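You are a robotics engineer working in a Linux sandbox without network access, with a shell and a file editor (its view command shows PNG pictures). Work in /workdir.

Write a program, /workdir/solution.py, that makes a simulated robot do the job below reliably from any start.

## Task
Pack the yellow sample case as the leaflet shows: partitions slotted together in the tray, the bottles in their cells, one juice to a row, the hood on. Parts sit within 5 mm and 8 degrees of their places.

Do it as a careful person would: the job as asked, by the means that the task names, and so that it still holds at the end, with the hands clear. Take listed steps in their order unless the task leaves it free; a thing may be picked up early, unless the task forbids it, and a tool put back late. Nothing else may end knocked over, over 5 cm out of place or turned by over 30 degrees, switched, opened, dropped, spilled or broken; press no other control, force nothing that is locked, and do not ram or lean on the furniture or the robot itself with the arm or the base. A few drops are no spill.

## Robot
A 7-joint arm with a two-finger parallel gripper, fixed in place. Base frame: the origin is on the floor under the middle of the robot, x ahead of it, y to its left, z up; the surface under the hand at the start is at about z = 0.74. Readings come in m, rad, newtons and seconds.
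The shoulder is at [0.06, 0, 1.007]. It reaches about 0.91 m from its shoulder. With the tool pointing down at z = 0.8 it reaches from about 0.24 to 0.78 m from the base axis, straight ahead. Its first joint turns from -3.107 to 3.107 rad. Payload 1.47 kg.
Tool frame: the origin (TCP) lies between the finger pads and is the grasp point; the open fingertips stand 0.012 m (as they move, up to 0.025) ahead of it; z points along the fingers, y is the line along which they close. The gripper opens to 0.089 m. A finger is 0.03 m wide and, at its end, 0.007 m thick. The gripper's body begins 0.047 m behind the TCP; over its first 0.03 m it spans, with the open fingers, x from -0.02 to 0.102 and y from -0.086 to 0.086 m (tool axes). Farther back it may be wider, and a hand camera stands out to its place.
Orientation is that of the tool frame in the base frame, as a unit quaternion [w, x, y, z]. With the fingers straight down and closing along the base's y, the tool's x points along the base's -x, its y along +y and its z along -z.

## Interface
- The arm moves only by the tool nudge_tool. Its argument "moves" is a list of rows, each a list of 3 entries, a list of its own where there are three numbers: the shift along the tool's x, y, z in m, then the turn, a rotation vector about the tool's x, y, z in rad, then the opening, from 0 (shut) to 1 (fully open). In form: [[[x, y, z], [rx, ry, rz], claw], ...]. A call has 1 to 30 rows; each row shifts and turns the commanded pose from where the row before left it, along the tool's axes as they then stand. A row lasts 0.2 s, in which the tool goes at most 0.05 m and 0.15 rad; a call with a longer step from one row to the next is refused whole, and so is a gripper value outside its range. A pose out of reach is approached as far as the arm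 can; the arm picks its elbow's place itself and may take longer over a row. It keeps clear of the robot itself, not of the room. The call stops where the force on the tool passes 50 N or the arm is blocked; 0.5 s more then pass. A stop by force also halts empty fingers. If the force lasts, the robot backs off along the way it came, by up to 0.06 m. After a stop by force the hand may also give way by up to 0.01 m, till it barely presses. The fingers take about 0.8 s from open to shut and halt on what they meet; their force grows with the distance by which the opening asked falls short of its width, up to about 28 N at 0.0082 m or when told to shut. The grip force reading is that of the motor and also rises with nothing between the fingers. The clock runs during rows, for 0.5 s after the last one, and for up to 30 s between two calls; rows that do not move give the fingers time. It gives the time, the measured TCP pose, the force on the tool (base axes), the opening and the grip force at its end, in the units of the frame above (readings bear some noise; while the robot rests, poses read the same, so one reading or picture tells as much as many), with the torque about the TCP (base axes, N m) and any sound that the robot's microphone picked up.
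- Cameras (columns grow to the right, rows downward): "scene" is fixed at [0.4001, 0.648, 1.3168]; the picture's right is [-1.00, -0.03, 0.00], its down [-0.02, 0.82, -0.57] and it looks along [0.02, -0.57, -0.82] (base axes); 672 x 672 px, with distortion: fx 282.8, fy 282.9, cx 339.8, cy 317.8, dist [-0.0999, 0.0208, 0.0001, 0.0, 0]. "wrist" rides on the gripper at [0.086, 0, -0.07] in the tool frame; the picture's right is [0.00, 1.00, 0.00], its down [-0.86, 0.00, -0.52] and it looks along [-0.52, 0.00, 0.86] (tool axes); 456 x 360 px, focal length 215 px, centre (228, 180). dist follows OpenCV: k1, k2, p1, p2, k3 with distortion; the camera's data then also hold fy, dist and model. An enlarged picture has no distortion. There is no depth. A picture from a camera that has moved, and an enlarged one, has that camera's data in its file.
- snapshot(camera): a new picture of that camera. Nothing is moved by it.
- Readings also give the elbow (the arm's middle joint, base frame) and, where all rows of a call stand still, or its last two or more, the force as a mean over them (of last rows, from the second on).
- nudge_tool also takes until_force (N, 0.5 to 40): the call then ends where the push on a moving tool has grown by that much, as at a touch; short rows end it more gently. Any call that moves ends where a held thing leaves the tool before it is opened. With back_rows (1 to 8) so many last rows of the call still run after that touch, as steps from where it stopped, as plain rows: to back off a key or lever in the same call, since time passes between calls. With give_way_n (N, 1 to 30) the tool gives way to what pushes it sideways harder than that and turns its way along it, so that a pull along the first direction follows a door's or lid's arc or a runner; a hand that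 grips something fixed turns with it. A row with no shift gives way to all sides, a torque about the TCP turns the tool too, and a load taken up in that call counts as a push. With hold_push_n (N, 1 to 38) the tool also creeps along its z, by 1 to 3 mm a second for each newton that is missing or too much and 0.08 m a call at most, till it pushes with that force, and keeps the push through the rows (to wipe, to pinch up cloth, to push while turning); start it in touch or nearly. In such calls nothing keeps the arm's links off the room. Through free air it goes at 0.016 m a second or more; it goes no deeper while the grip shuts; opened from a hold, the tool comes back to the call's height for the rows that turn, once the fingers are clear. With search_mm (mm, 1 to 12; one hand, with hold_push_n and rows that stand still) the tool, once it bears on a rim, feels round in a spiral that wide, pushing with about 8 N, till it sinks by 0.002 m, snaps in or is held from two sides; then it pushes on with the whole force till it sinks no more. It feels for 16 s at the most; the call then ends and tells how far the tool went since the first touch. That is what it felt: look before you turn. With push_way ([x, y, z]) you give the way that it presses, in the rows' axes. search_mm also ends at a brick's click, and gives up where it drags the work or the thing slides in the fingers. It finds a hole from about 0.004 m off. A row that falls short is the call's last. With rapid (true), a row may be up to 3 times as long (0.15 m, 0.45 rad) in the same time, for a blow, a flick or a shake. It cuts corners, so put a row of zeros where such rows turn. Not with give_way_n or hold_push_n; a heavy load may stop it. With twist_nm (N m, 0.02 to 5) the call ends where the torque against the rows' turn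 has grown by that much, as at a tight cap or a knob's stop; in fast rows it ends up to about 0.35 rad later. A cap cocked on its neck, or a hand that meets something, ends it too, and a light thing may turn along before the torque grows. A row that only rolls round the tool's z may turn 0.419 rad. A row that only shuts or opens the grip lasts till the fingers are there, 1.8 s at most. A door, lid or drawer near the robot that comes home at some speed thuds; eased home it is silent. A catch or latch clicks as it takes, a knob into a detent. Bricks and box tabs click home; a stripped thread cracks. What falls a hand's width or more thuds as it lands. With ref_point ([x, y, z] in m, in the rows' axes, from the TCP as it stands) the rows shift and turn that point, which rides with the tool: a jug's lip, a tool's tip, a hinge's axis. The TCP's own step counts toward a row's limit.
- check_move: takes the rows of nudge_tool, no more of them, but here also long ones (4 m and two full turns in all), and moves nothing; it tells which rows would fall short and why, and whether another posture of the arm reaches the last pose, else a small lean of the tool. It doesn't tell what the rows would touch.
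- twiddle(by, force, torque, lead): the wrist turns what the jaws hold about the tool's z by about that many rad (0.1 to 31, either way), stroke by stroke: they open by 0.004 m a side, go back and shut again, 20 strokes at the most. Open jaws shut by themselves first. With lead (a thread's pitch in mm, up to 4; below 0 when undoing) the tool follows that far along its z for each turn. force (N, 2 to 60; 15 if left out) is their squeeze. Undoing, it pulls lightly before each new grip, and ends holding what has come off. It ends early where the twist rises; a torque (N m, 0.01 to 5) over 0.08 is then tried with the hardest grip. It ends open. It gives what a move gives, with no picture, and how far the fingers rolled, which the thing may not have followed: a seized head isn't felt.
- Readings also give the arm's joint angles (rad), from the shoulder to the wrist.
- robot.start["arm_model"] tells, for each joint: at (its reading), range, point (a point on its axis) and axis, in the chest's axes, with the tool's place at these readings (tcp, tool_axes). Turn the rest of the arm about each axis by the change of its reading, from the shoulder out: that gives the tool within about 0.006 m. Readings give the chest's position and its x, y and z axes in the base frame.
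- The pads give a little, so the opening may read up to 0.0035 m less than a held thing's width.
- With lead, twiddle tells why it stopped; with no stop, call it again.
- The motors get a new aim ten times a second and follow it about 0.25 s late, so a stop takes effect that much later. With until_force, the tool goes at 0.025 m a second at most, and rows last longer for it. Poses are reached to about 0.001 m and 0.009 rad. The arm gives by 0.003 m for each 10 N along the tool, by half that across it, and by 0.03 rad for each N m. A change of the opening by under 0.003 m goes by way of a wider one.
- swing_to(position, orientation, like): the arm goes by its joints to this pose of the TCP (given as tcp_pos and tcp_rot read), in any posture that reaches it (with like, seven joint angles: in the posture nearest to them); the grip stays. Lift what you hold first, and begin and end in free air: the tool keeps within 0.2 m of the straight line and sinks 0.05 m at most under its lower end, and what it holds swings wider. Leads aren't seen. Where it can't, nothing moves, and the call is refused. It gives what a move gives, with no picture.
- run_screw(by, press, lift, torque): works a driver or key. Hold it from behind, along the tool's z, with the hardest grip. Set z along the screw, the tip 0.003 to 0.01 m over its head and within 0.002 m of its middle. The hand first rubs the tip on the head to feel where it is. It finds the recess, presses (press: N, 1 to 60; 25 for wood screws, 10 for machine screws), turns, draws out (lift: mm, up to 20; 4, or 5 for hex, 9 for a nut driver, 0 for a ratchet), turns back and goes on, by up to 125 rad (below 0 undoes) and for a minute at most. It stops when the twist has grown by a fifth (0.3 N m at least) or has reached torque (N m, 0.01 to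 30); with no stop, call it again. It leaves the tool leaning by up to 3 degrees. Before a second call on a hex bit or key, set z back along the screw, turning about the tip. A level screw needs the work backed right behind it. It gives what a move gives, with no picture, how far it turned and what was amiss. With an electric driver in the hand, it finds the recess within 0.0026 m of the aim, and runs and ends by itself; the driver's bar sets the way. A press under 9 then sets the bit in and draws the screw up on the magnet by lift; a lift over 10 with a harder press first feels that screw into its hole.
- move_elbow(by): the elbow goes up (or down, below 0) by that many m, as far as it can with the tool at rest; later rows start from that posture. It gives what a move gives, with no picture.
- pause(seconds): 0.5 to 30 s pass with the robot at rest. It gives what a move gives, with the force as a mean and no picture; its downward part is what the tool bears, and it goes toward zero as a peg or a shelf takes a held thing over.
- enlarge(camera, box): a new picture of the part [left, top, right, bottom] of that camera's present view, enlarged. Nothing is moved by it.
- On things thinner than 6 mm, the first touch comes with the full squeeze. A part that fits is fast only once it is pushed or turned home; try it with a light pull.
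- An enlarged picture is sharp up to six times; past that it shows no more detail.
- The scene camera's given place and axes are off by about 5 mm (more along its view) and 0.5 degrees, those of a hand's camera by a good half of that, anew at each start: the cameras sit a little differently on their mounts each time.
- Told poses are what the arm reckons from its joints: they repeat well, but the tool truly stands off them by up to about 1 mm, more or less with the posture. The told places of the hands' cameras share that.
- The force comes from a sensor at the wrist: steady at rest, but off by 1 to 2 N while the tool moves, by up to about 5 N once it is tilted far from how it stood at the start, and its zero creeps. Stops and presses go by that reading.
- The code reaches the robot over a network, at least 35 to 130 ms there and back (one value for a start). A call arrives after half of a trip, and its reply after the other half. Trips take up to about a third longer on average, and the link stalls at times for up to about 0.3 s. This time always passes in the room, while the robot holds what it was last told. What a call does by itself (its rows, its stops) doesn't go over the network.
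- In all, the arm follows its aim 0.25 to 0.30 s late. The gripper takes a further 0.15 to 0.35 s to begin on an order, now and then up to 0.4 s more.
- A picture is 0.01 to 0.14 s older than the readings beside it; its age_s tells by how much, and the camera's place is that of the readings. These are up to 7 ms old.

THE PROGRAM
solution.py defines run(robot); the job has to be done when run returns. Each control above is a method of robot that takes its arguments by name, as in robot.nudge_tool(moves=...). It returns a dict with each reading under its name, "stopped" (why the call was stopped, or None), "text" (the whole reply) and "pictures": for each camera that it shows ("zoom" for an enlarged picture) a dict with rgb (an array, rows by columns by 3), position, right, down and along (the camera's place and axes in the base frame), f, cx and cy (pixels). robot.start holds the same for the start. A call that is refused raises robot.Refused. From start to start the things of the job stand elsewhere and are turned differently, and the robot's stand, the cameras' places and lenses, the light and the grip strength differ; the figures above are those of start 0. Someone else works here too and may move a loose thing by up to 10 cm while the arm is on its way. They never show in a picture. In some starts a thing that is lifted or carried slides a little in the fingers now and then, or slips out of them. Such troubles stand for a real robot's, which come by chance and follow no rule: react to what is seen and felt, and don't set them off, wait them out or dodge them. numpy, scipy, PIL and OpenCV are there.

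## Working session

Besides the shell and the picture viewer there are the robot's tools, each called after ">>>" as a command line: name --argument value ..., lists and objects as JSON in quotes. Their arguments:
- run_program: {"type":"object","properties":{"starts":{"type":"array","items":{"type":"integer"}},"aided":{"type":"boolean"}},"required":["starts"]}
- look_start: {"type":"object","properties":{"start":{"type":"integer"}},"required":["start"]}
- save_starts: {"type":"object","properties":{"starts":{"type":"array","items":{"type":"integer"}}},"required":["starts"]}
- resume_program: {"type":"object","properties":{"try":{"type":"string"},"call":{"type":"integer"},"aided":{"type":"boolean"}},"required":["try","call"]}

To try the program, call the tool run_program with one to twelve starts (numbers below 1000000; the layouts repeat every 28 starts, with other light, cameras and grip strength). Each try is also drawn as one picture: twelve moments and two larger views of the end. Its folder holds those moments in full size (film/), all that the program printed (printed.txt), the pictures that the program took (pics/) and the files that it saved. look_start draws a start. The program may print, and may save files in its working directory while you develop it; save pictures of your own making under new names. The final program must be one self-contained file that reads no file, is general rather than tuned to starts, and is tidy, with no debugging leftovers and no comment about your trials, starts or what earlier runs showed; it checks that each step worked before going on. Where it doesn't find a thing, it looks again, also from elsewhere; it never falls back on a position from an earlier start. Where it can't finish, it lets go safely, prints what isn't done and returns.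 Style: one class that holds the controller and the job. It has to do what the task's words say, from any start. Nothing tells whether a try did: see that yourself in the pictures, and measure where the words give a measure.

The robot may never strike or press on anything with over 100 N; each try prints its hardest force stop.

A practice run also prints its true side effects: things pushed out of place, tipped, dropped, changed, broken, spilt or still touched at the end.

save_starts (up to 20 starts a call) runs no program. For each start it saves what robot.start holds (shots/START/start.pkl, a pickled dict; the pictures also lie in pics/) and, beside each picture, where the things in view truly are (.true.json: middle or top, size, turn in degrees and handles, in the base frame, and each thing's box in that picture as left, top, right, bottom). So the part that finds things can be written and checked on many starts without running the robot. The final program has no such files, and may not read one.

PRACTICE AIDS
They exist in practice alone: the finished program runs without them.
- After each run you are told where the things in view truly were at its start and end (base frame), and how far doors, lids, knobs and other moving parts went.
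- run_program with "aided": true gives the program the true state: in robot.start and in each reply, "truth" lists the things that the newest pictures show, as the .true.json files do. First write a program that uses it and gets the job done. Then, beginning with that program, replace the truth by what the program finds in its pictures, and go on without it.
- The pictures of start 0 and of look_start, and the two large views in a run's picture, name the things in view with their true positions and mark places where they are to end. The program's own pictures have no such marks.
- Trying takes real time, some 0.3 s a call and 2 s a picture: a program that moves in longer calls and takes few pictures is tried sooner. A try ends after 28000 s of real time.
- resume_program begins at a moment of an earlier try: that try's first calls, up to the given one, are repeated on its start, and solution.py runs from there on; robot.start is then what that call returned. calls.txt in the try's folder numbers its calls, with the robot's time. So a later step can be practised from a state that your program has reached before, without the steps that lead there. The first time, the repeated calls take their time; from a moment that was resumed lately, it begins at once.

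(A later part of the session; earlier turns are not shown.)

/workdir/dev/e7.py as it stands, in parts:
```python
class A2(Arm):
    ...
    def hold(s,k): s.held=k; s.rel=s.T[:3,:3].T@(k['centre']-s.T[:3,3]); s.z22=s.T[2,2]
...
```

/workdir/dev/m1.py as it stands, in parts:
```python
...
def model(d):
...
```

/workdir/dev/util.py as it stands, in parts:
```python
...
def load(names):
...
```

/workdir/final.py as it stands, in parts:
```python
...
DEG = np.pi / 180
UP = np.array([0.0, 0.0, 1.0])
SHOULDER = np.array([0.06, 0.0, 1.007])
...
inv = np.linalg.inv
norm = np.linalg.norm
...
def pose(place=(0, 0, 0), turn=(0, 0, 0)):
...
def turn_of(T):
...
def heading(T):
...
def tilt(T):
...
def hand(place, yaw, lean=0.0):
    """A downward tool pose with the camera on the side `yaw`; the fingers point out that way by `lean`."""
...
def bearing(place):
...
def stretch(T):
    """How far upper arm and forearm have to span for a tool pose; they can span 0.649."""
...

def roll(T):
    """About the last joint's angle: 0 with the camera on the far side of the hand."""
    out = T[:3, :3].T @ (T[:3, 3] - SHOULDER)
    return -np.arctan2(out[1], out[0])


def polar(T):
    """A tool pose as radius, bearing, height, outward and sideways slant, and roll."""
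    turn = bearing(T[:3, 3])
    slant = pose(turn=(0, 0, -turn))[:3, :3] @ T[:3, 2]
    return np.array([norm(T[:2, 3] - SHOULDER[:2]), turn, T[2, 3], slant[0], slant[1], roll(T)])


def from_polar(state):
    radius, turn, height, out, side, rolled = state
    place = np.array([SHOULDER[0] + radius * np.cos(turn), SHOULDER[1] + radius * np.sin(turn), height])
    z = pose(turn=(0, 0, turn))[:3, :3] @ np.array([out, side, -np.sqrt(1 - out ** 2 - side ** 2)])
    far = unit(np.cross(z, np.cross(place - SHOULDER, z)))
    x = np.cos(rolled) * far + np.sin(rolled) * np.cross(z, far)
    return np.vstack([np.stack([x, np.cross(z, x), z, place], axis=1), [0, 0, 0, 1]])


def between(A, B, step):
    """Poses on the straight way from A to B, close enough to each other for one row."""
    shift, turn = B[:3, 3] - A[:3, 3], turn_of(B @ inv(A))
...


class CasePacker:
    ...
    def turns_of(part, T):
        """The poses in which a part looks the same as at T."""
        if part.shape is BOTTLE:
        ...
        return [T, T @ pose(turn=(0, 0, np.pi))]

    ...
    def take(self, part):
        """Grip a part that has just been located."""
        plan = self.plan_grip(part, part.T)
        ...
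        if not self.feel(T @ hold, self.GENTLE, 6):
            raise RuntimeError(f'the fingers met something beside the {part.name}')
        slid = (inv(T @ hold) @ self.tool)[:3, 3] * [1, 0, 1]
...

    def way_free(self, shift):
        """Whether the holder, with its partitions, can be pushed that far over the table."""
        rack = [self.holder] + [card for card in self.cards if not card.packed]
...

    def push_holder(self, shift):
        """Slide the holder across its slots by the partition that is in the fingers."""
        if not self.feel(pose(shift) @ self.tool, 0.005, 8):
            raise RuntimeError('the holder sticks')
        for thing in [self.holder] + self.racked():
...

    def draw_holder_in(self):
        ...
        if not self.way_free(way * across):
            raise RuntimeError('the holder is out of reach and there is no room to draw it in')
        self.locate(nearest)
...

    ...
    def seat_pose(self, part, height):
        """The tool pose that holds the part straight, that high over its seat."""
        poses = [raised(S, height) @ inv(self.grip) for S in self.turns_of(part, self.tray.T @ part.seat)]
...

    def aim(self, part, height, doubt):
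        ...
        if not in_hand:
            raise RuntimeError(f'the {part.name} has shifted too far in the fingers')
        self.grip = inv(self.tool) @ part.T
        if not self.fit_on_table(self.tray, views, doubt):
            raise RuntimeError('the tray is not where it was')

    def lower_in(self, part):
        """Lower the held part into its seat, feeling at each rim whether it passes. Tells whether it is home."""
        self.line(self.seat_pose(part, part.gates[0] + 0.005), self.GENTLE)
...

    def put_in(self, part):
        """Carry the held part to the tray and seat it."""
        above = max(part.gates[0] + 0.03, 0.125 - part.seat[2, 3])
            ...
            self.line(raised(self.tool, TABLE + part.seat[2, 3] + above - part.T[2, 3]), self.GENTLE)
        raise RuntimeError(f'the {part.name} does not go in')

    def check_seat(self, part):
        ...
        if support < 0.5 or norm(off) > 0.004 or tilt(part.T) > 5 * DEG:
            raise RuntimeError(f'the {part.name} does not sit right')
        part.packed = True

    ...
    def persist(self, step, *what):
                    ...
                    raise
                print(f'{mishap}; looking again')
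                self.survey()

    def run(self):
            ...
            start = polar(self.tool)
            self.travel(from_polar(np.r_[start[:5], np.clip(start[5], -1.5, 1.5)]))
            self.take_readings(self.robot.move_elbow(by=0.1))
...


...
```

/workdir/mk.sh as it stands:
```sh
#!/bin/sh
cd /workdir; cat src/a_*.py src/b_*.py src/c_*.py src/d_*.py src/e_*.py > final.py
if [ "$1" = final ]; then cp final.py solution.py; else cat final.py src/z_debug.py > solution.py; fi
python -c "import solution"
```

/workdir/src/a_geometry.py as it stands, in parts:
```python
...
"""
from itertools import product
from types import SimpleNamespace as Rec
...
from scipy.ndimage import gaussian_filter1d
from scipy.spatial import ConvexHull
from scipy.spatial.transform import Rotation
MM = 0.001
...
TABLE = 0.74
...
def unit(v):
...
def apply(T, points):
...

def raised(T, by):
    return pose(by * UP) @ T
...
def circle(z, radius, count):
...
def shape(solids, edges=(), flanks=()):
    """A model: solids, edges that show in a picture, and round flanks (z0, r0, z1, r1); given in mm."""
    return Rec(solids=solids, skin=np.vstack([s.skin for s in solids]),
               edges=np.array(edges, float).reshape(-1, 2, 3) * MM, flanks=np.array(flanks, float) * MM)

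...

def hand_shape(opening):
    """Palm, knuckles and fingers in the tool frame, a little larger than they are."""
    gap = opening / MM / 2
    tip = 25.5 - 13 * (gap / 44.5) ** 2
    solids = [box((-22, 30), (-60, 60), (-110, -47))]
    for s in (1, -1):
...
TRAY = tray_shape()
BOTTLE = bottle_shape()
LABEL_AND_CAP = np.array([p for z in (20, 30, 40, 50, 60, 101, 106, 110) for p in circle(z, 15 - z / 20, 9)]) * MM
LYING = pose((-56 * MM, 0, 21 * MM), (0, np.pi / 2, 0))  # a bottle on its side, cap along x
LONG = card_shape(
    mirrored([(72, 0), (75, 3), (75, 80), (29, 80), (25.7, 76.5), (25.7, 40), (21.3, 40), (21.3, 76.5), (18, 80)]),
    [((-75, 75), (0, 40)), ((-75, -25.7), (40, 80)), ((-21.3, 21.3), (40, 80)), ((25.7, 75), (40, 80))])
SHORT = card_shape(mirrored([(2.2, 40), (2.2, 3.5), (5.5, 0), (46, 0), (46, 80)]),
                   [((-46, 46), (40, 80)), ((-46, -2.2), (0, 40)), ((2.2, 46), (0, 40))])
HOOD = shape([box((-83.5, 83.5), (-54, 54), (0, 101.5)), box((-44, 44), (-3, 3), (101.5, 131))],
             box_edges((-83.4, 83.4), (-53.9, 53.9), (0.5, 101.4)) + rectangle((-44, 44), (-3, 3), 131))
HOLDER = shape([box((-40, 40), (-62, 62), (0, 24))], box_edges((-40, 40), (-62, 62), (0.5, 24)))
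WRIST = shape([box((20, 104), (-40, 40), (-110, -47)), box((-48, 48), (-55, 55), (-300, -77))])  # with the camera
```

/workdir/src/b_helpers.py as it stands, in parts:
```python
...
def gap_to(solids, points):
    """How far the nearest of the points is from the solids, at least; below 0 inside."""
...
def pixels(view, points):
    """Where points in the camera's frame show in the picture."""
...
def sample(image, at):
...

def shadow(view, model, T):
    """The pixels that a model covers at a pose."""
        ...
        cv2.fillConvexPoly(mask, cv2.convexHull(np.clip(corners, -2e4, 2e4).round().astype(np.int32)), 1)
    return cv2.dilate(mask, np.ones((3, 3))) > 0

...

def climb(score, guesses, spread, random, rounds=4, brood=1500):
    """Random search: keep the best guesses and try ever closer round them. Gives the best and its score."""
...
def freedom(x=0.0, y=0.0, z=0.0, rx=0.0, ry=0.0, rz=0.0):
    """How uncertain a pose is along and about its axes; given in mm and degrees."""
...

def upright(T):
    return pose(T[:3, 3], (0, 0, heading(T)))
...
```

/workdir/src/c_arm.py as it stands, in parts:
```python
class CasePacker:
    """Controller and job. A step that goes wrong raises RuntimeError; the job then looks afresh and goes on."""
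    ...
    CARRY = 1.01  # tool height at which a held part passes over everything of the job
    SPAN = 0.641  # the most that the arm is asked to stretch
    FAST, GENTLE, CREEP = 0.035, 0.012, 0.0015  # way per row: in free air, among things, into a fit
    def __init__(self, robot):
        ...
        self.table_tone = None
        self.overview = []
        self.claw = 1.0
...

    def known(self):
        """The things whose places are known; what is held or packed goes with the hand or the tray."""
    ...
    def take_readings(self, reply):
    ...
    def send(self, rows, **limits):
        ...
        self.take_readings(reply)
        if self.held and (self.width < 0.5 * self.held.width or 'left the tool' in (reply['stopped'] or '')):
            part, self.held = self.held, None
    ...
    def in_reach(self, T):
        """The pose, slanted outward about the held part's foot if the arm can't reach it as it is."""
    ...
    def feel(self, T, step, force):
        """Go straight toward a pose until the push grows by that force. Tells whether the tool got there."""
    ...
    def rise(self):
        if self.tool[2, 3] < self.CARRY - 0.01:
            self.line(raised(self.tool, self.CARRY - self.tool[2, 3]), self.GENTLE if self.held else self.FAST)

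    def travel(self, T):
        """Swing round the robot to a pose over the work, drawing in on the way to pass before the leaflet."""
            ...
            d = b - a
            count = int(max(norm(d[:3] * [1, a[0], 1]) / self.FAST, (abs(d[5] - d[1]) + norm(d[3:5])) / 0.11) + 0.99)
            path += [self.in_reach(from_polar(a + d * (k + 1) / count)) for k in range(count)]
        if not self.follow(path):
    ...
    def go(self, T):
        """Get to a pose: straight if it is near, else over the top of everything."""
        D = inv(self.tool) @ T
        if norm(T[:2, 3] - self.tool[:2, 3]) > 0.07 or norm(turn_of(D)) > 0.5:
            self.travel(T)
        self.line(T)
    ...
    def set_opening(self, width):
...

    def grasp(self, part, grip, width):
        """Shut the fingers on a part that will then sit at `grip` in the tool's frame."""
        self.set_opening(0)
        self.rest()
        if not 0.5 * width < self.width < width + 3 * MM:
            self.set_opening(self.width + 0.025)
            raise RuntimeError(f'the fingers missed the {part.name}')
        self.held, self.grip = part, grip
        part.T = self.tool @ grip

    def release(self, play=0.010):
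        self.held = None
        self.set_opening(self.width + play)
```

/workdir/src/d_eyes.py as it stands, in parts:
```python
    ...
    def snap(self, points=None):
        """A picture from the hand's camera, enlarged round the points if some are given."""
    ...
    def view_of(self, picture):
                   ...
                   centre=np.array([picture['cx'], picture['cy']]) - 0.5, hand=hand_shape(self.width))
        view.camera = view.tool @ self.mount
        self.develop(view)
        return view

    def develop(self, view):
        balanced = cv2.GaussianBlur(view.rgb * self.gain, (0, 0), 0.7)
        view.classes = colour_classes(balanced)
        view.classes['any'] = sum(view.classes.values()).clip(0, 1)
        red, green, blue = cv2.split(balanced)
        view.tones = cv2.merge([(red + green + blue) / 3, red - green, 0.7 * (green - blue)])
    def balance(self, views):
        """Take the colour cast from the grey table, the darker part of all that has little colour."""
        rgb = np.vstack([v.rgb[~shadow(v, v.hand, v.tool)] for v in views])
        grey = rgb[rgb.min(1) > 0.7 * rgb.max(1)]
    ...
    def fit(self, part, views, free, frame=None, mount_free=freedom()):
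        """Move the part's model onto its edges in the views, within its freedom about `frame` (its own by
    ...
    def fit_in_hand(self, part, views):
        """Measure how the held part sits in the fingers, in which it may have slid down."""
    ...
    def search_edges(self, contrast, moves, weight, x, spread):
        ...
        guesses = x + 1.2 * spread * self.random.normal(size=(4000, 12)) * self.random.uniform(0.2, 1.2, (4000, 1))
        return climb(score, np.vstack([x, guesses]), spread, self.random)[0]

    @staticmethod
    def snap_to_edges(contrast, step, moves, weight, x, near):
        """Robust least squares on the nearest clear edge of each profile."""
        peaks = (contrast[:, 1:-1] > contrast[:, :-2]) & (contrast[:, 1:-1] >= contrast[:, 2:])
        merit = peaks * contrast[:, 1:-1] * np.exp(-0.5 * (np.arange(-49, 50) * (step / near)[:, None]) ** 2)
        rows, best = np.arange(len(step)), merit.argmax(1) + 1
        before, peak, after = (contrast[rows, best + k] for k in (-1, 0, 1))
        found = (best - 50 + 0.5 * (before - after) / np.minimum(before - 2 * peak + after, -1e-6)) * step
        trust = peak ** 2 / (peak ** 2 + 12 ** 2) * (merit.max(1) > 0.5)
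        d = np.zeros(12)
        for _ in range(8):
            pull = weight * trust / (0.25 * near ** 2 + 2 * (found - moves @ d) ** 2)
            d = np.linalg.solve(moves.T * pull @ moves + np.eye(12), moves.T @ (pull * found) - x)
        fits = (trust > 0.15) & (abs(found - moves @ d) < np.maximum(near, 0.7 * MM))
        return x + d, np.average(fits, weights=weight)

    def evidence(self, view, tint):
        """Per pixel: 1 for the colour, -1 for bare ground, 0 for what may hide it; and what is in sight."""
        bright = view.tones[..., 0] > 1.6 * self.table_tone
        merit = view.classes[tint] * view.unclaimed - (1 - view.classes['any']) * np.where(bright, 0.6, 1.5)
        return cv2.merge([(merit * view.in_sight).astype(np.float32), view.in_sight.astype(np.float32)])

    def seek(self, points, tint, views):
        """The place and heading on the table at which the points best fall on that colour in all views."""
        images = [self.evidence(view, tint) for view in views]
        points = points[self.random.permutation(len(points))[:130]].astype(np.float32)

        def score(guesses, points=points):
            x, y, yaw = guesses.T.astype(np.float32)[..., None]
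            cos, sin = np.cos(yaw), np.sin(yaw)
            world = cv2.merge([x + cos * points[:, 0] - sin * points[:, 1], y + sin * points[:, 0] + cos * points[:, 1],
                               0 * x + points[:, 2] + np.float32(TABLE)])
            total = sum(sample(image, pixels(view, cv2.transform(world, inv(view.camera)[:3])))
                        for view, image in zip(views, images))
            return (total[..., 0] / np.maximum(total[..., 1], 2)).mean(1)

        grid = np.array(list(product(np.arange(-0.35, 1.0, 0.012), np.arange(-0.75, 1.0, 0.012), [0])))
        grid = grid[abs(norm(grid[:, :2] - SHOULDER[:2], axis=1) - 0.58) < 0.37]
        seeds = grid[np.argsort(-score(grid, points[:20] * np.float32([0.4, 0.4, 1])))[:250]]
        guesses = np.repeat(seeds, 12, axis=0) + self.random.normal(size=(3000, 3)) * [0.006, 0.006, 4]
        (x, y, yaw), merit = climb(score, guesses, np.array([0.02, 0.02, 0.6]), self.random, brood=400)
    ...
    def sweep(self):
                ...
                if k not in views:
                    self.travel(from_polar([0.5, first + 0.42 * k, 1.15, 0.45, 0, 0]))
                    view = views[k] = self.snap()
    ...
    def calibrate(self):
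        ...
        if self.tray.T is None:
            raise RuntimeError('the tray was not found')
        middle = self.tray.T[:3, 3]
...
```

```bash
cd /workdir && python - <<'EOF'
s=open('src/b_helpers.py').read()
a=s.index("def roll(T):"); b=s.index("def between(")
s=s[:a]+'''def polar(T):
    """A tool pose as radius, bearing, height, slant to the left and inward, and roll: 0 with the camera outside."""
    turn = bearing(T[:3, 3])
    R = pose(turn=(0, 0, -turn)) @ T @ pose(turn=(np.pi, 0, 0))
    slant = np.cross(UP, R[:3, 2]) / np.sinc(tilt(R) / np.pi)
    return np.r_[norm(T[:2, 3] - SHOULDER[:2]), turn, T[2, 3], slant[:2], heading(pose(turn=-slant) @ R)]


def from_polar(radius, turn, height, left=0.0, inward=0.0, rolled=0.0):
    return (pose(SHOULDER * [1, 1, 0], (0, 0, turn)) @ pose((radius, 0, height), (left, inward, 0))
            @ hand((0, 0, 0), rolled))


def roll(T):
    return polar(T)[5]


'''+s[b:]
open('src/b_helpers.py','w').write(s)
s=open('src/c_arm.py').read()
s=s.replace("(abs(d[5] - d[1]) + norm(d[3:5]))","(abs(d[5] + d[1]) + norm(d[3:5]))").replace("from_polar(a + d * (k + 1) / count)","from_polar(*(a + d * (k + 1) / count))")
open('src/c_arm.py','w').write(s)
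s=open('src/d_eyes.py').read()
s=s.replace("from_polar([0.5, first + 0.42 * k, 1.15, 0.45, 0, 0])","from_polar(0.5, first + 0.42 * k, 1.15, inward=-0.47)")
open('src/d_eyes.py','w').write(s)
s=open('src/e_job.py').read()
s=s.replace("from_polar(np.r_[start[:5], np.clip(start[5], -1.5, 1.5)])","from_polar(*start[:5], np.clip(start[5], -1.5, 1.5))")
open('src/e_job.py','w').write(s)
EOF
./mk.sh; python - <<'EOF'
import sys; sys.path.insert(0,'/workdir')
from final import *
import pickle
for st in ([.5,.3,1,.2,-.9,1.2],[.4,1.3,.9,-1.2,.3,-2.]): print(polar(from_polar(*st)))
print(from_polar(.5,0,1,0.3,0).round(2), from_polar(.5,0,1,0,0.3).round(2))
d=pickle.load(open('/workdir/shots/0/start.pkl','rb')); print([(j['range']) for j in d['arm_model']['joints']] if 'joints' in d['arm_model'] else d['arm_model'])
EOF
cat > dev/e20.py <<'EOF'

def run(robot):
    np.set_printoptions(suppress=True, precision=2, linewidth=200)
    c=CasePacker(robot); c.rise(); s=polar(c.tool); c.travel(from_polar(*s[:5],np.clip(s[5],-1.5,1.5))); c.take_readings(robot.move_elbow(by=.1))
    c.travel(from_polar(.5,.5,1.05)); out=open('log.txt','w'); shown=0
    for r in (.38,.5,.62,.74):
      for sl in (45,65):
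        line=''
        for way in range(0,181,45):
            line+=' | %3d:'%way
            for ro in (-2.3,-1.57,-.8,0,.8,1.57,2.3,2.9):
                w=way*DEG; end=np.array([r,.5,1.05,sl*DEG*np.sin(w),-sl*DEG*np.cos(w),ro]); st=polar(c.tool)
                low=from_polar(r,.5,.76,*end[3:])
                if stretch(low)>.64: line+=' '; continue
                P=[c.in_reach(from_polar(*(st+(end-st)*k/8))) for k in range(1,9)]+[low]
                rows=[inv(A)@B for A,B in zip([c.tool]+P,P)]
                rep=robot.check_move(moves=[[D[:3,3].tolist(),turn_of(D).tolist(),1] for D in rows])
                t=rep['text']; ok='short' not in t and 'out of' not in t
                print(r,sl,way,ro,repr(t),file=out)
                if shown<1: print(rep.keys(),t); shown+=1
                line+='o' if ok else 'x'
        print(r,sl,line)
EOF
cat final.py dev/e20.py > solution.py
```

```text
[ 0.5  0.3  1.   0.2 -0.9  1.2]
[ 0.4  1.3  0.9 -1.2  0.3 -2. ]
[[ 1.    0.    0.    0.56]
 [ 0.   -0.96  0.3   0.  ]
 [ 0.   -0.3  -0.96  1.  ]
 [ 0.    0.    0.    1.  ]] [[ 0.96  0.   -0.3   0.56]
 [ 0.   -1.   -0.    0.  ]
 [-0.3   0.   -0.96  1.  ]
 [ 0.    0.    0.    1.  ]]
{'at': [1.54636, -0.53494, -0.94073, 2.05425, -0.42865, 1.43484, -2.4], 'range': [[-3.05433, 3.05433], [-2.02458, 2.05949], [-3.05433, 3.05433], [-0.05236, 3.15905], [-3.05433, 3.05433], [-1.65806, 3.10669], [-3.05433, 3.05433]], 'point': [[0.06, 0.0, 0.0], [0.06, 0.0, 0.0], [0.0564, -0.1493, 0.2521], [0.0994, -0.1237, 0.2678], [0.3788, 0.0877, 0.2918], [0.3788, 0.0877, 0.2918], [0.435, 0.139, 0.1949]], 'axis': [[0.0, 0.0, 1.0], [-0.9997, 0.0244, 0.0], [-0.0124, -0.5096, 0.8603], [-0.572, 0.7093, 0.4119], [0.7319, 0.6681, -0.134], [-0.6742, 0.7386, 0.0], [0.0011, 0.001, -1.0]], 'slides': [False, False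, False, False, False, False, False], 'tcp': [0.4352, 0.1391, 0.0451], 'tool_axes': [[-1.0, 0.0017, -0.0011], [0.0017, 1.0, 0.001], [0.0011, 0.001, -1.0]]}
```

>>> run_program --starts '[3]' --aided true

```text
start 3: the program ran to its end; ended at 20 s after 235 calls; force stops 0; side effects: none; picture: runs/018_start3/film.png
truly, at the start (base frame, m): shelf tray middle [0.458, 0.208, 0.765], turned -179.0 degrees; long partition middle [0.47, 0.419, 0.786], turned -81.0 degrees; short partition middle [0.375, 0.404, 0.786], turned -81.0 degrees; short partition middle [0.423, 0.412, 0.786], turned -81.0 degrees; orange juice bottle middle [0.599, 0.371, 0.796], turned 64.0 degrees; orange juice bottle middle [0.614, 0.173, 0.796], turned -7.0 degrees; orange juice bottle middle [0.492, 0.302, 0.796], turned 94.0 degrees; apple juice bottle middle [0.58, 0.078, 0.796], turned -84.0 degrees; apple juice bottle middle [0.336, 0.093, 0.796], turned -54.0 degrees; apple juice bottle middle [0.486, 0.058, 0.796], turned -79.0 degrees; case hood middle [0.431, -0.138, 0.805], turned 42.0 degrees; leaflet middle [0.8, 0.13, 0.873], turned -105.0 degrees
truly, at the end (base frame, m): shelf tray middle [0.458, 0.208, 0.765], turned -179.0 degrees; long partition middle [0.47, 0.419, 0.786], turned -81.0 degrees; short partition middle [0.375, 0.404, 0.786], turned -81.0 degrees; short partition middle [0.423, 0.412, 0.786], turned -81.0 degrees; orange juice bottle middle [0.599, 0.371, 0.796], turned 64.0 degrees; orange juice bottle middle [0.614, 0.173, 0.796], turned -7.0 degrees; orange juice bottle middle [0.492, 0.302, 0.796], turned 94.0 degrees; apple juice bottle middle [0.58, 0.078, 0.796], turned -84.0 degrees; apple juice bottle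 middle [0.336, 0.093, 0.796], turned -54.0 degrees; apple juice bottle middle [0.486, 0.058, 0.796], turned -79.0 degrees; case hood middle [0.431, -0.138, 0.805], turned 42.0 degrees; partition holder middle [0.421, 0.411, 0.752], turned -81.0 degrees; leaflet middle [0.8, 0.13, 0.873], turned -105.0 degrees
dict_keys(['stopped', 'text', 'every row is in reach', 'truth', 'pictures']) every row is in reach
0.38 45  |   0:oooooooo |  45:oooooooo |  90:oooooooo | 135:oooooooo | 180:oooooooo
0.38 65  |   0:xxxxxxxx |  45:oooooooo |  90:oooooooo | 135:oooooooo | 180:oooooooo
0.5 45  |   0:oooooooo |  45:oooooooo |  90:oooooooo | 135:oooooooo | 180:oooooooo
0.5 65  |   0:oooooooo |  45:oooooooo |  90:oooooooo | 135:oooooooo | 180:        
0.62 45  |   0:oooooooo |  45:oooooooo |  90:oooooooo | 135:         | 180:        
0.62 65  |   0:oooooooo |  45:oooooooo |  90:oooooooo | 135:         | 180:        
0.74 45  |   0:oooooooo |  45:oooooooo |  90:         | 135:         | 180:        
0.74 65  |   0:oooooooo |  45:oooooooo |  90:         | 135:         | 180:
```

```bash
cd /workdir && mkdir -p old && cp -r src old/src_v1 && python - <<'EOF'
# ---------------- geometry
s=open('src/a_geometry.py').read()
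s=s.replace("from itertools import product","from functools import lru_cache\nfrom itertools import product")
s=s.replace("import ConvexHull","import ConvexHull, cKDTree")
s=s.replace("""def raised(T, by):""","""def slant(tool):
    return np.pi - tilt(tool)


def raised(T, by):""")
s=s.replace("def hand_shape(opening):","@lru_cache\ndef hand_shape(opening):")
s=s.replace("""    gap = opening / MM / 2
    tip = 25.5 - 13 * (gap / 44.5) ** 2
""","""    gap, tip = opening / MM / 2, fingertips(opening) / MM
""")
s=s.replace("@lru_cache\ndef hand_shape",'''def fingertips(opening):
    """How far the fingertips stand ahead of the tool's origin."""
    return 0.0255 - 0.013 * (opening / 0.089) ** 2


@lru_cache
def hand_shape''')
s=s.replace("""    return Rec(solids=solids, skin=np.vstack([s.skin for s in solids]),
""","""    skin = np.vstack([s.skin for s in solids])
    return Rec(solids=solids, skin=skin, middle=(skin.min(0) + skin.max(0)) / 2,
""")
s=s.replace("HOOD = shape(","FLAT = pose((-40 * MM, 0, 1.5 * MM), (0, 0, np.pi / 2)) @ pose(turn=(np.pi / 2, 0, 0))  # a partition, top along x\nHOOD = shape(")
open('src/a_geometry.py','w').write(s)

s=open('src/b_helpers.py').read()
s=s.replace("""def upright(T):""",'''def hold(pad, lean, width, depth=12, cost=0.0):
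    """A way to grip: the tool's pose in the part's frame, with the pads bearing at `pad`; given in mm and degrees."""
    return Rec(T=hand(np.array(pad) * MM, 0, lean * DEG) @ pose((0, 0, -depth * MM)), width=width * MM, cost=cost)


def edge_hold(x, side):
    """A lying partition between the very fingertips, by its top and bottom edge."""
    T = pose((x * MM, 0, 40 * MM), (side * np.pi / 2, 0, 0)) @ pose((0, 0, -fingertips(0.088)))
    return Rec(T=T, width=80 * MM, cost=abs(x) / 200)


def upright(T):''')
open('src/b_helpers.py','w').write(s)

# ---------------- arm
s=open('src/c_arm.py').read()
a=s.index("        self.overview = []"); b=s.index("    def known(self):")
s=s[:a]+'''        self.table = np.eye(4)  # on its front edge, with x across the table
        self.overview = []
        self.claw = 1.0
        self.held = self.grip = self.grip_width = None
        self.take_readings(robot.start)

        def part(name, model, tint, racked=False, **more):
            return Rec(name=name, shape=model, tint=tint, T=None, packed=False, racked=racked, **more)

        def card(name, model, slot, pads, seat, gates):
            end = model.skin[:, 0].max() / MM - 14
            rim = [((x * end, 0, z), lean) for x, z in product((-1, 0, 1), (14, 40, 66)) for lean in range(0, 360, 20)]
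            return part(name, model, 'brown', True, slot=pose((0, slot * MM, 6 * MM)), seat=seat, gates=gates,
                        holds=[hold((x, 0, 64), lean, 3, cost=abs(x - pads[0]) / 100)
                               for x in pads for lean in range(-16, 17, 2)],
                        makeshifts=[hold(pad, lean, 3) for pad, lean in rim if pad != (0, 0, 40)],
                        edge_holds=[edge_hold(x, side) for x in np.linspace(-end, end, 5) for side in (1, -1)],
                        free=freedom(4, 0.6, 4, 0.3, 3, 0.3))

        def bottle(name, colour, x, y):
            return part(name, BOTTLE, 'any', colour=colour, seat=pose((x * MM, y * MM, 3 * MM)), gates=(0.080, 0.047),
                        holds=[hold((0, 0, 103), lean, 28) for lean in range(-15, 46, 3)],
                        makeshifts=[hold((0, 0, z), lean, width, 16, cost) for lean in range(-180, 180, 15)
                                    for z, width, cost in ((56, 42, 0), (25, 42, 0.2), (103, 28, 0.2))],
                        free=freedom(3, 0.7, 4, 1.5, 3))

        # seat: the part's pose in the tray; gates: heights over the seat at which its foot passes a rim;
        # holds: grips with which it can go in; makeshifts: other grips; free: how it can slide in the fingers.
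        self.tray = part('tray', TRAY, 'yellow')
        self.holder = part('holder', HOLDER, 'brown', home=None)
        self.cards = [card('long partition', LONG, 48, (4, -18, 45), pose((0, 0, 3 * MM)), (0.047,))] + [
            card('short partition', SHORT, slot, (-24, 24), pose((x * MM, 0, 3 * MM), (0, 0, np.pi / 2)), (0.08, 0.047))
            for slot, x in ((0, 23.5), (-48, -23.5))]
        self.bottles = [bottle(name, colour, x, y)
                        for name, colour, y in (('orange bottle', 'orange', 24.25), ('apple bottle', 'green', -24.25))
                        for x in (-47.6, 0, 47.6)]
        self.hood = part('hood', HOOD, 'yellow', seat=pose((0, 0, 18.5 * MM)), gates=(0.065, 0.0315),
                         holds=[hold((0, 0, 118), lean, 6) for lean in range(-16, 17, 2)], makeshifts=[],
                         free=freedom(3, 0.6, 4, 0.5, 3, 0.5))
        self.steps = self.cards + self.bottles + [self.hood]

'''+s[b:]
s=s.replace("self.width < 0.5 * self.held.width","self.width < 0.5 * self.grip_width")
s=s.replace("""        if self.tool[2, 3] < self.CARRY - 0.01:
            self.line(raised(self.tool, self.CARRY - self.tool[2, 3]), self.GENTLE if self.held else self.FAST)
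""","""        \"\"\"Get up over everything; empty fingers first draw back from what they were round.\"\"\"
        if not self.held and self.tool[2, 3] < TABLE + 0.16:
            self.line(self.tool @ pose((0, 0, -0.05)), self.GENTLE)
        if self.tool[2, 3] < self.CARRY - 0.01:
            self.line(raised(self.tool, self.CARRY - self.tool[2, 3]), self.GENTLE if self.held else self.FAST)
""")
s=s.replace("""        if norm(T[:2, 3] - self.tool[:2, 3]) > 0.07 or norm(turn_of(D)) > 0.5:
""","""        if norm(T[:2, 3] - self.tool[:2, 3]) > 0.07 or norm(turn_of(D)) > 0.3:
""")
a=s.index("    def grasp(self"); 
s=s[:a]+'''    def grasp(self, part, grip, width):
        """Shut the fingers on a part that will then sit at `grip` in the tool's frame."""
        edgewise = width > 0.05  # card buckles unless it is held lightly
        self.set_opening(width - self.SQUEEZE if edgewise else 0)
        self.rest()
        if not 0.5 * width < self.width < width + 3 * MM:
            self.set_opening(self.width + 0.025)
            raise RuntimeError(f'the fingers missed the {part.name}')
        self.held, self.grip, self.grip_width = part, grip, width
        part.T = self.tool @ grip

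    def release(self, play=0.010):
        self.held = None
        self.set_opening(self.width + play)
'''
s=s.replace("    SPAN = 0.641","    SQUEEZE = 1.2 * MM  # by how much the fingers shut past the edges of a lying partition\n    SPAN = 0.641")
open('src/c_arm.py','w').write(s)

# ---------------- eyes
s=open('src/d_eyes.py').read()
s=s.replace("""        view.camera = view.tool @ self.mount
        self.develop(view)
""","""        view.camera = view.tool @ self.mount
        view.in_sight = ~shadow(view, view.hand, view.tool)
        if self.held:
            view.in_sight &= ~shadow(view, self.held.shape, self.held.T, margin=20)
        self.develop(view)
""")
s=s.replace("""        red, green, blue = cv2.split(balanced)""","""        view.unclaimed = {tint: image.copy() for tint, image in view.classes.items()}
        red, green, blue = cv2.split(balanced)""")
s=s.replace("v.rgb[~shadow(v, v.hand, v.tool)] for v in views","view.rgb[view.in_sight] for view in views")
a=s.index("    def evidence(")
s=s[:a]+'''    @staticmethod
    def claim(parts, views):
        """Mark the pixels that these parts account for, so that the search for others passes them by."""
        for part, view in product(parts, views):
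            covered = shadow(view, part.shape, part.T)
            for tint, image in view.unclaimed.items():
                image[covered] *= 0.1 if part.tint in (tint, 'any') else 0.6

    def colour_score(self, points, tint, views):
        """A function that rates poses (place and turn, one to a row) by how well the points then show that colour."""
        points = points[self.random.permutation(len(points))[:130]]
        images = []
        for view in views:
            bright = view.tones[..., 0] > 1.6 * self.table_tone
            merit = view.unclaimed[tint] - (1 - view.classes['any']) * np.where(bright, 0.6, 1.5)
            images.append(np.float32(np.dstack([merit * view.in_sight, view.in_sight])))

        def score(guesses):
            turns = Rotation.from_rotvec(guesses[:, 3:]).as_matrix()
            world = np.float32(points @ turns.transpose(0, 2, 1) + guesses[:, None, :3])
            total = sum(sample(image, pixels(view, cv2.transform(world, inv(view.camera)[:3])))
                        for view, image in zip(views, images))
            sunk = np.maximum(TABLE - world[..., 2].min(1), 0)
            return (total[..., 0] / np.maximum(total[..., 1], 2)).mean(1) - 20 * sunk

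        return score

    def seek(self, points, tint, views):
        """The place and heading on the table at which the points best fall on that colour in all views."""
        grid = np.array(list(product(np.arange(-0.35, 1.0, 0.012), np.arange(-0.75, 1.0, 0.012), [TABLE])))
        grid = np.pad(grid[abs(norm(grid[:, :2] - SHOULDER[:2], axis=1) - 0.58) < 0.37], ((0, 0), (0, 3)))
        core = self.random.permutation(points)[:20] * [0.4, 0.4, 1]
        seeds = grid[np.argsort(-self.colour_score(core, tint, views)(grid))[:250]]
        guesses = np.repeat(seeds, 12, axis=0) + self.random.normal(size=(3000, 6)) * freedom(6, 6, rz=230)
        best, merit = climb(self.colour_score(points, tint, views), guesses, freedom(20, 20, rz=35), self.random, 400)
        return pose(best[:3], best[3:]), merit

    def seek_in_space(self, part, views):
        """A pose near the part's last one, turned any way, in which it best falls on its colour."""
        points, tint = (LABEL_AND_CAP, part.colour) if part.shape is BOTTLE else (part.shape.skin, part.tint)
        places = apply(part.T, part.shape.middle) + self.random.normal(size=(6000, 3)) * 0.025
        turns = Rotation.from_quat(self.random.normal(size=(6000, 4))).as_rotvec()
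        if part is self.hood:
            turns = self.random.normal(size=(6000, 3)) * [0.15, 0.15, 1.5]
        score = self.colour_score(points - part.shape.middle, tint, views)
        best = climb(score, np.hstack([places, turns]), freedom(25, 25, 25, 35, 35, 35), self.random, 1200, 5)[0]
        return pose(best[:3], best[3:]) @ pose(-part.shape.middle)

    def ground_at(self, points):
        """In how many pictures of the overview each point lies before something pale, and before the dark table."""
        seen = sum(sample(view.ground, pixels(view, apply(inv(view.camera), points))) for view in self.overview)
        return seen[..., 0], seen[..., 1]

    def on_table(self, points):
        """Whether the table top, and nothing pale, lies beneath all of these points."""
        pale, dark = self.ground_at((points * [1, 1, 0] + TABLE * UP)[None])
        return (pale <= 0.3 * dark + 0.3).all() and apply(inv(self.table), points)[:, 0].min() > 0

    def find_table(self):
        """Find the table's front edge, where the pale floor ends and the dark top begins."""
        across, along = np.array(list(product((-0.012, -0.003, 0.003, 0.012), np.linspace(-0.6, 0.6, 40)))).T

        def score(guesses):
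            x, cos, sin = guesses[:, :1] + across, np.cos(guesses[:, 1:]), np.sin(guesses[:, 1:])
            pale, dark = self.ground_at(np.dstack([cos * x - sin * along, sin * x + cos * along, 0 * x + TABLE]))
            return (np.sign(across) * (dark - pale) / np.maximum(dark + pale, 1)).mean(1)

        guesses = np.array(list(product(np.arange(0.15, 0.55, 0.01), np.arange(-1, 1.8, 0.03))))
        (distance, turn), _ = climb(score, guesses, np.array([0.01, 0.03]), self.random, 200)
        self.table = pose(turn=(0, 0, turn)) @ pose((distance, 0, TABLE))

    # ---------------------------------------------------------------- finding the things

    def sweep(self):
        """Pictures straight down from an arc over the table, each way for as long as things lie ahead."""
        views, first = {}, np.clip(bearing(self.tool[:3, 3]), -0.6, 1.5) + self.random.uniform(-0.2, 0.2)
        for way in (1, -1):
            for k in range(0, 7 * way, way):
                if not -1.2 < first + 0.42 * k < 2.2:
                    break
                if k not in views:
                    self.travel(from_polar(0.5, first + 0.42 * k, 1.15, inward=-0.47))
                    self.rest()
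                    views[k] = self.snap()
                rgb = views[k].rgb
                vivid = (rgb.min(2) < 0.5 * rgb.max(2)) & (rgb[..., 2] < rgb[..., 1]) & (rgb[..., 1] > 50)
                left, right = np.array_split(vivid & views[k].in_sight, 2, axis=1)
                if (left if way > 0 else right).sum() < 60 and k != 0:
                    break
        return list(views.values())

    def survey(self):
        """Take an overview of the table and find everything on it."""
        self.rise()
        if not self.held:
            self.set_opening(0.089)
        self.overview = self.sweep()
        self.balance(self.overview)
        for view in self.overview:
            bare = view.in_sight & (view.classes['any'] < 0.3)
            bright = view.tones[..., 0] > 1.6 * self.table_tone
            view.ground = np.float32(np.dstack([bare & bright, bare & ~bright]))
        self.find_table()
        self.find_things(self.overview)

    def find_things(self, views):
        """The big things come first, so that the small ones are not taken for bits of them."""

        def find(part, points, tint, rests=(np.eye(4),), least=0.14):
            finds = [(*self.seek(apply(rest, points), tint, views), rest) for rest in rests]
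            T, merit, rest = max(finds, key=lambda found: found[1])
            if part in (self.tray, self.holder) and part.T is not None and T[:2, 0] @ part.T[:2, 0] < 0:
                T = T @ pose(turn=(0, 0, np.pi))
            part.T = T @ rest if merit > least else None
            self.claim([part] * (merit > least), views)

        if self.held is not self.hood:
            find(self.hood, HOOD.skin, 'yellow', least=0.4)
        find(self.tray, TRAY.skin, 'yellow', least=0.05)
        find(self.holder, np.vstack([HOLDER.skin] + [apply(c.slot, c.shape.skin) for c in self.racked()]), 'brown')
        self.fill_rack()
        self.claim([p for p in self.known() if p.packed or p.racked], views)
        for part in reversed(self.cards + self.bottles):  # the next bottle to go in is the least plain one
            if part.packed or part.racked or part is self.held:
                continue
            if part.shape is BOTTLE:
                find(part, LABEL_AND_CAP, part.colour, (np.eye(4), LYING), 0.1)
            else:
                find(part, part.shape.skin, 'brown', (FLAT, np.eye(4)), -0.1)

    def racked(self):
        return [card for card in self.cards if card.racked]

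    def fill_rack(self):
        for card in self.racked():
            card.T = None if self.holder.T is None else self.holder.T @ card.slot

    def look_at(self, parts, T, margin=0.0):
        """An enlarged picture of the parts from a tool pose."""
        self.go(T)
        self.rest()
        points = np.vstack([apply(p.T, p.shape.skin) for p in parts])
        return self.snap(np.vstack([points + margin * way for way in np.vstack([np.eye(3), -np.eye(3)])]))

    def look_round(self, part, stations, margin=0.0):
        """Pictures of a part from stations, each a turn of the hand and a height over the table."""
        middle = apply(part.T, part.shape.middle) * [1, 1, 0] + TABLE * UP
        return [self.look_at([part], hand(middle + height * UP, bearing(middle) + turn) @ pose((-0.02, 0, 0)), margin)
                for turn, height in stations]

    def fit_on_table(self, part, views, doubt):
        """Refine where a thing stands, given in mm how far off it may be. Tells whether it is there."""
        before = part.T
        if self.fit(part, views, freedom(doubt, doubt, rz=0.5 * doubt * (part.shape is not BOTTLE))) > 0.55:
            return True
        part.T = before
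        return False

    def calibrate(self):
        """Find how the camera sits on the hand from pictures of the tray from all round."""
        if self.tray.T is None:
            raise RuntimeError('the tray was not found')
        views = self.look_round(self.tray, ((-1.4, 0.20), (0, 0.28), (0, 0.17), (1.4, 0.20)))
        for doubt in (6, 2):
            self.fit(self.tray, views, freedom(doubt, doubt, rz=doubt / 2), mount_free=freedom(3, 3, 3, 0.3, 0.3, 0.3))
        if min(self.fit(self.tray, [view], freedom(0.4, 0.4)) for view in views) < 0.6:
            self.mount = self.MOUNT.copy()
            raise RuntimeError('the pictures of the tray disagree')
        for view in self.overview:
            view.camera = view.tool @ self.mount

    @staticmethod
    def stands(part):
        return tilt(part.T) < 3 * DEG and abs(part.T[2, 3] - TABLE) < 2 * MM

    def locate(self, part):
        """Look closely at a loose part, from where the hand will take it."""
        if part.T is None or self.tray.T is None:
            raise RuntimeError(f'the {part.name} or the tray was not found')
        if part.racked or (part.tint != 'brown' and self.stands(part)):
            grip = self.best_grip(part)
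            yaw = min(self.turns_of(part, part.T), key=lambda T: abs(roll(hand(T[:3, 3], heading(T)))))
            over = raised(grip.tool, 0.075) if grip else hand(part.T[:3, 3] + 0.18 * UP, heading(yaw))
            if part.racked:
                return self.locate_in_rack(part, over)
            if self.fit_on_table(part, [self.look_at([part], over)], 7):
                return
        self.locate_stray(part)

    def locate_in_rack(self, card, over):
        things = [self.holder] + self.racked()
        views = [self.look_at(things, over @ pose((0, side, 0))) for side in (-0.028, 0.028)]
        if not self.fit_on_table(self.holder, views, 6):
            raise RuntimeError('the holder is not where it was')
        if self.holder.home is None:
            self.holder.home = self.holder.T
        self.fill_rack()
        for other in sorted(self.racked(), key=lambda c: c is card):
            support = self.fit(other, views, freedom(6, 0.8, 0.3, 2.5, 0.2, 0.7))
        if support < 0.55:
            card.racked = False
            raise RuntimeError(f'the {card.name} is not in its slot')

    def locate_stray(self, part):
        """Find a part that may lie or lean in any way, and the things round it."""
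        views = self.look_round(part, ((-1.6, 0.22), (0, 0.22), (1.6, 0.22)), margin=0.05)
        guess, part.T = part.T, None
        for other in self.known():
            if not other.racked and not other.packed and self.stands(other):
                self.fit_on_table(other, views, 4)
        self.fill_rack()
        self.claim(self.known(), views)
        part.T = guess
        starts = [guess, self.tray.T @ part.seat] + [self.seek_in_space(part, views) for _ in range(3)]
        flips = {'any': (0, np.pi), 'brown': np.arange(4) * np.pi / 2, 'yellow': (0,)}[part.tint]
        middle, fits = part.shape.middle, []
        for T, flip in product(starts, flips):
            part.T = T @ pose(middle, (0, flip, 0)) @ pose(-middle)
            if flip and norm(apply(inv(guess) @ T, middle) - middle) > 0.1:
                continue
            for doubt in (4, 1.5):
                free = freedom(doubt, doubt, doubt, doubt, doubt, doubt * (part.shape is not BOTTLE))
                support = self.fit(part, views, free, part.T @ pose(middle))
            fits.append((support, part.T))
        support, part.T = max(fits, key=lambda fit: fit[0])
        if support < 0.5:
            part.T = guess
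            raise RuntimeError(f'the {part.name} is not where it seemed to be')
'''
s=s.replace("return climb(score, np.vstack([x, guesses]), spread, self.random)[0]","return climb(score, np.vstack([x, guesses]), spread, self.random, 1500)[0]")
open('src/d_eyes.py','w').write(s)
s=open('src/b_helpers.py').read()
s=s.replace("random, rounds=4, brood=1500):","random, brood, rounds=4):")
s=s.replace("def shadow(view, model, T):","def shadow(view, model, T, margin=1):").replace("np.ones((3, 3))) > 0","np.ones((2 * margin + 1,) * 2)) > 0")
open('src/b_helpers.py','w').write(s)
EOF
cat > src/e_job.py <<'EOF'

    # ---------------------------------------------------------------- planning

    def room_for(self, solids, T, but=()):
        """The room between solids at a pose and the known things, but for the given ones."""
        near = [p for p in self.known() if p not in but and norm(p.T[:2, 3] - T[:2, 3]) < 0.45]
        return gap_to(solids, np.vstack([apply(inv(T) @ p.T, p.shape.skin) for p in near])) if near else 1.0

    def can_reach(self, T, lift=0.025):
        wrist = T[:3, 3] - 0.247 * T[:3, 2]
        return (slant(T) < 76 * DEG and norm(wrist[:2] - SHOULDER[:2]) > 0.14 + 0.1 * slant(T)
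                and stretch(raised(T, lift)) < self.SPAN - 0.003 and abs(roll(T)) < 2.5)

    def hand_room(self, T, opening, but=()):
        """The room that the hand has at a pose; none if it would meet the table or the leaflet."""
        fingers = hand_shape(opening)
        skin = apply(T, np.vstack([fingers.skin, WRIST.skin]))
        over_table = apply(inv(self.table), skin)
        if ((over_table[:, 0] > -3 * MM) & (over_table[:, 2] < 0)).any():
            return -1.0
        if skin[:, 2].min() < TABLE + 0.04:
            pale, dark = self.ground_at(skin[None])
            if ((pale > 0.5) & (dark < 0.5) & (over_table[:, 0] > 0.2) & (over_table[:, 2] < 0.13)).mean() > 0.03:
                return -1.0
        return self.room_for(fingers.solids + WRIST.solids, T, but)

    @staticmethod
    def turns_of(part, T):
        """The poses in which a part looks the same as at T."""
        T = upright(T) if tilt(T) < 4 * DEG else T
        if part.shape is not BOTTLE:
            return [T, T @ pose(turn=(0, 0, np.pi))]
        way = inv(T)[:3, :3] @ (UP if tilt(T) > 0.1 else (T[:3, 3] - SHOULDER))
        return [T @ pose(turn=(0, 0, np.arctan2(way[1], way[0]) + k * np.pi / 8)) for k in range(16)]

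    def grips(self, part, holds, rest=np.eye(4), tips=(0,)):
        """The grips that the hand can take on a part, to bring it to rest so; roomy and upright ones first.
        The closing fingers can tip a lying partition up, by so many degrees."""
        found = []
        for turned, tip in product(self.turns_of(part, part.T), tips):
            T = min((turned @ pose(turn=(way * tip * DEG, 0, 0)) for way in (1, -1)), key=tilt)
            for way in holds:
                tool, at_rest = T @ way.T, slant(rest @ way.T)
                if at_rest < 70 * DEG and self.can_reach(tool):
                    opening = min(way.width + 0.024 + 0.13 * np.sin(tip * DEG), 0.088)
                    cost = np.hypot(slant(tool), at_rest) + 0.1 * abs(roll(tool)) + way.cost + 1.2 * tip * DEG
                    found.append(Rec(tool=tool, hold=way, opening=opening, cost=cost, room=None))
        found.sort(key=lambda grip: grip.cost)
        for least, most in ((0.007, 2), (0.002, 0.007), (-0.002, 0.002)):
            for grip in found:
                if grip.room is None:
                    grip.room = self.hand_room(grip.tool, grip.opening)
                if least < grip.room <= most:
                    yield grip

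    def seat_for(self, part, hold):
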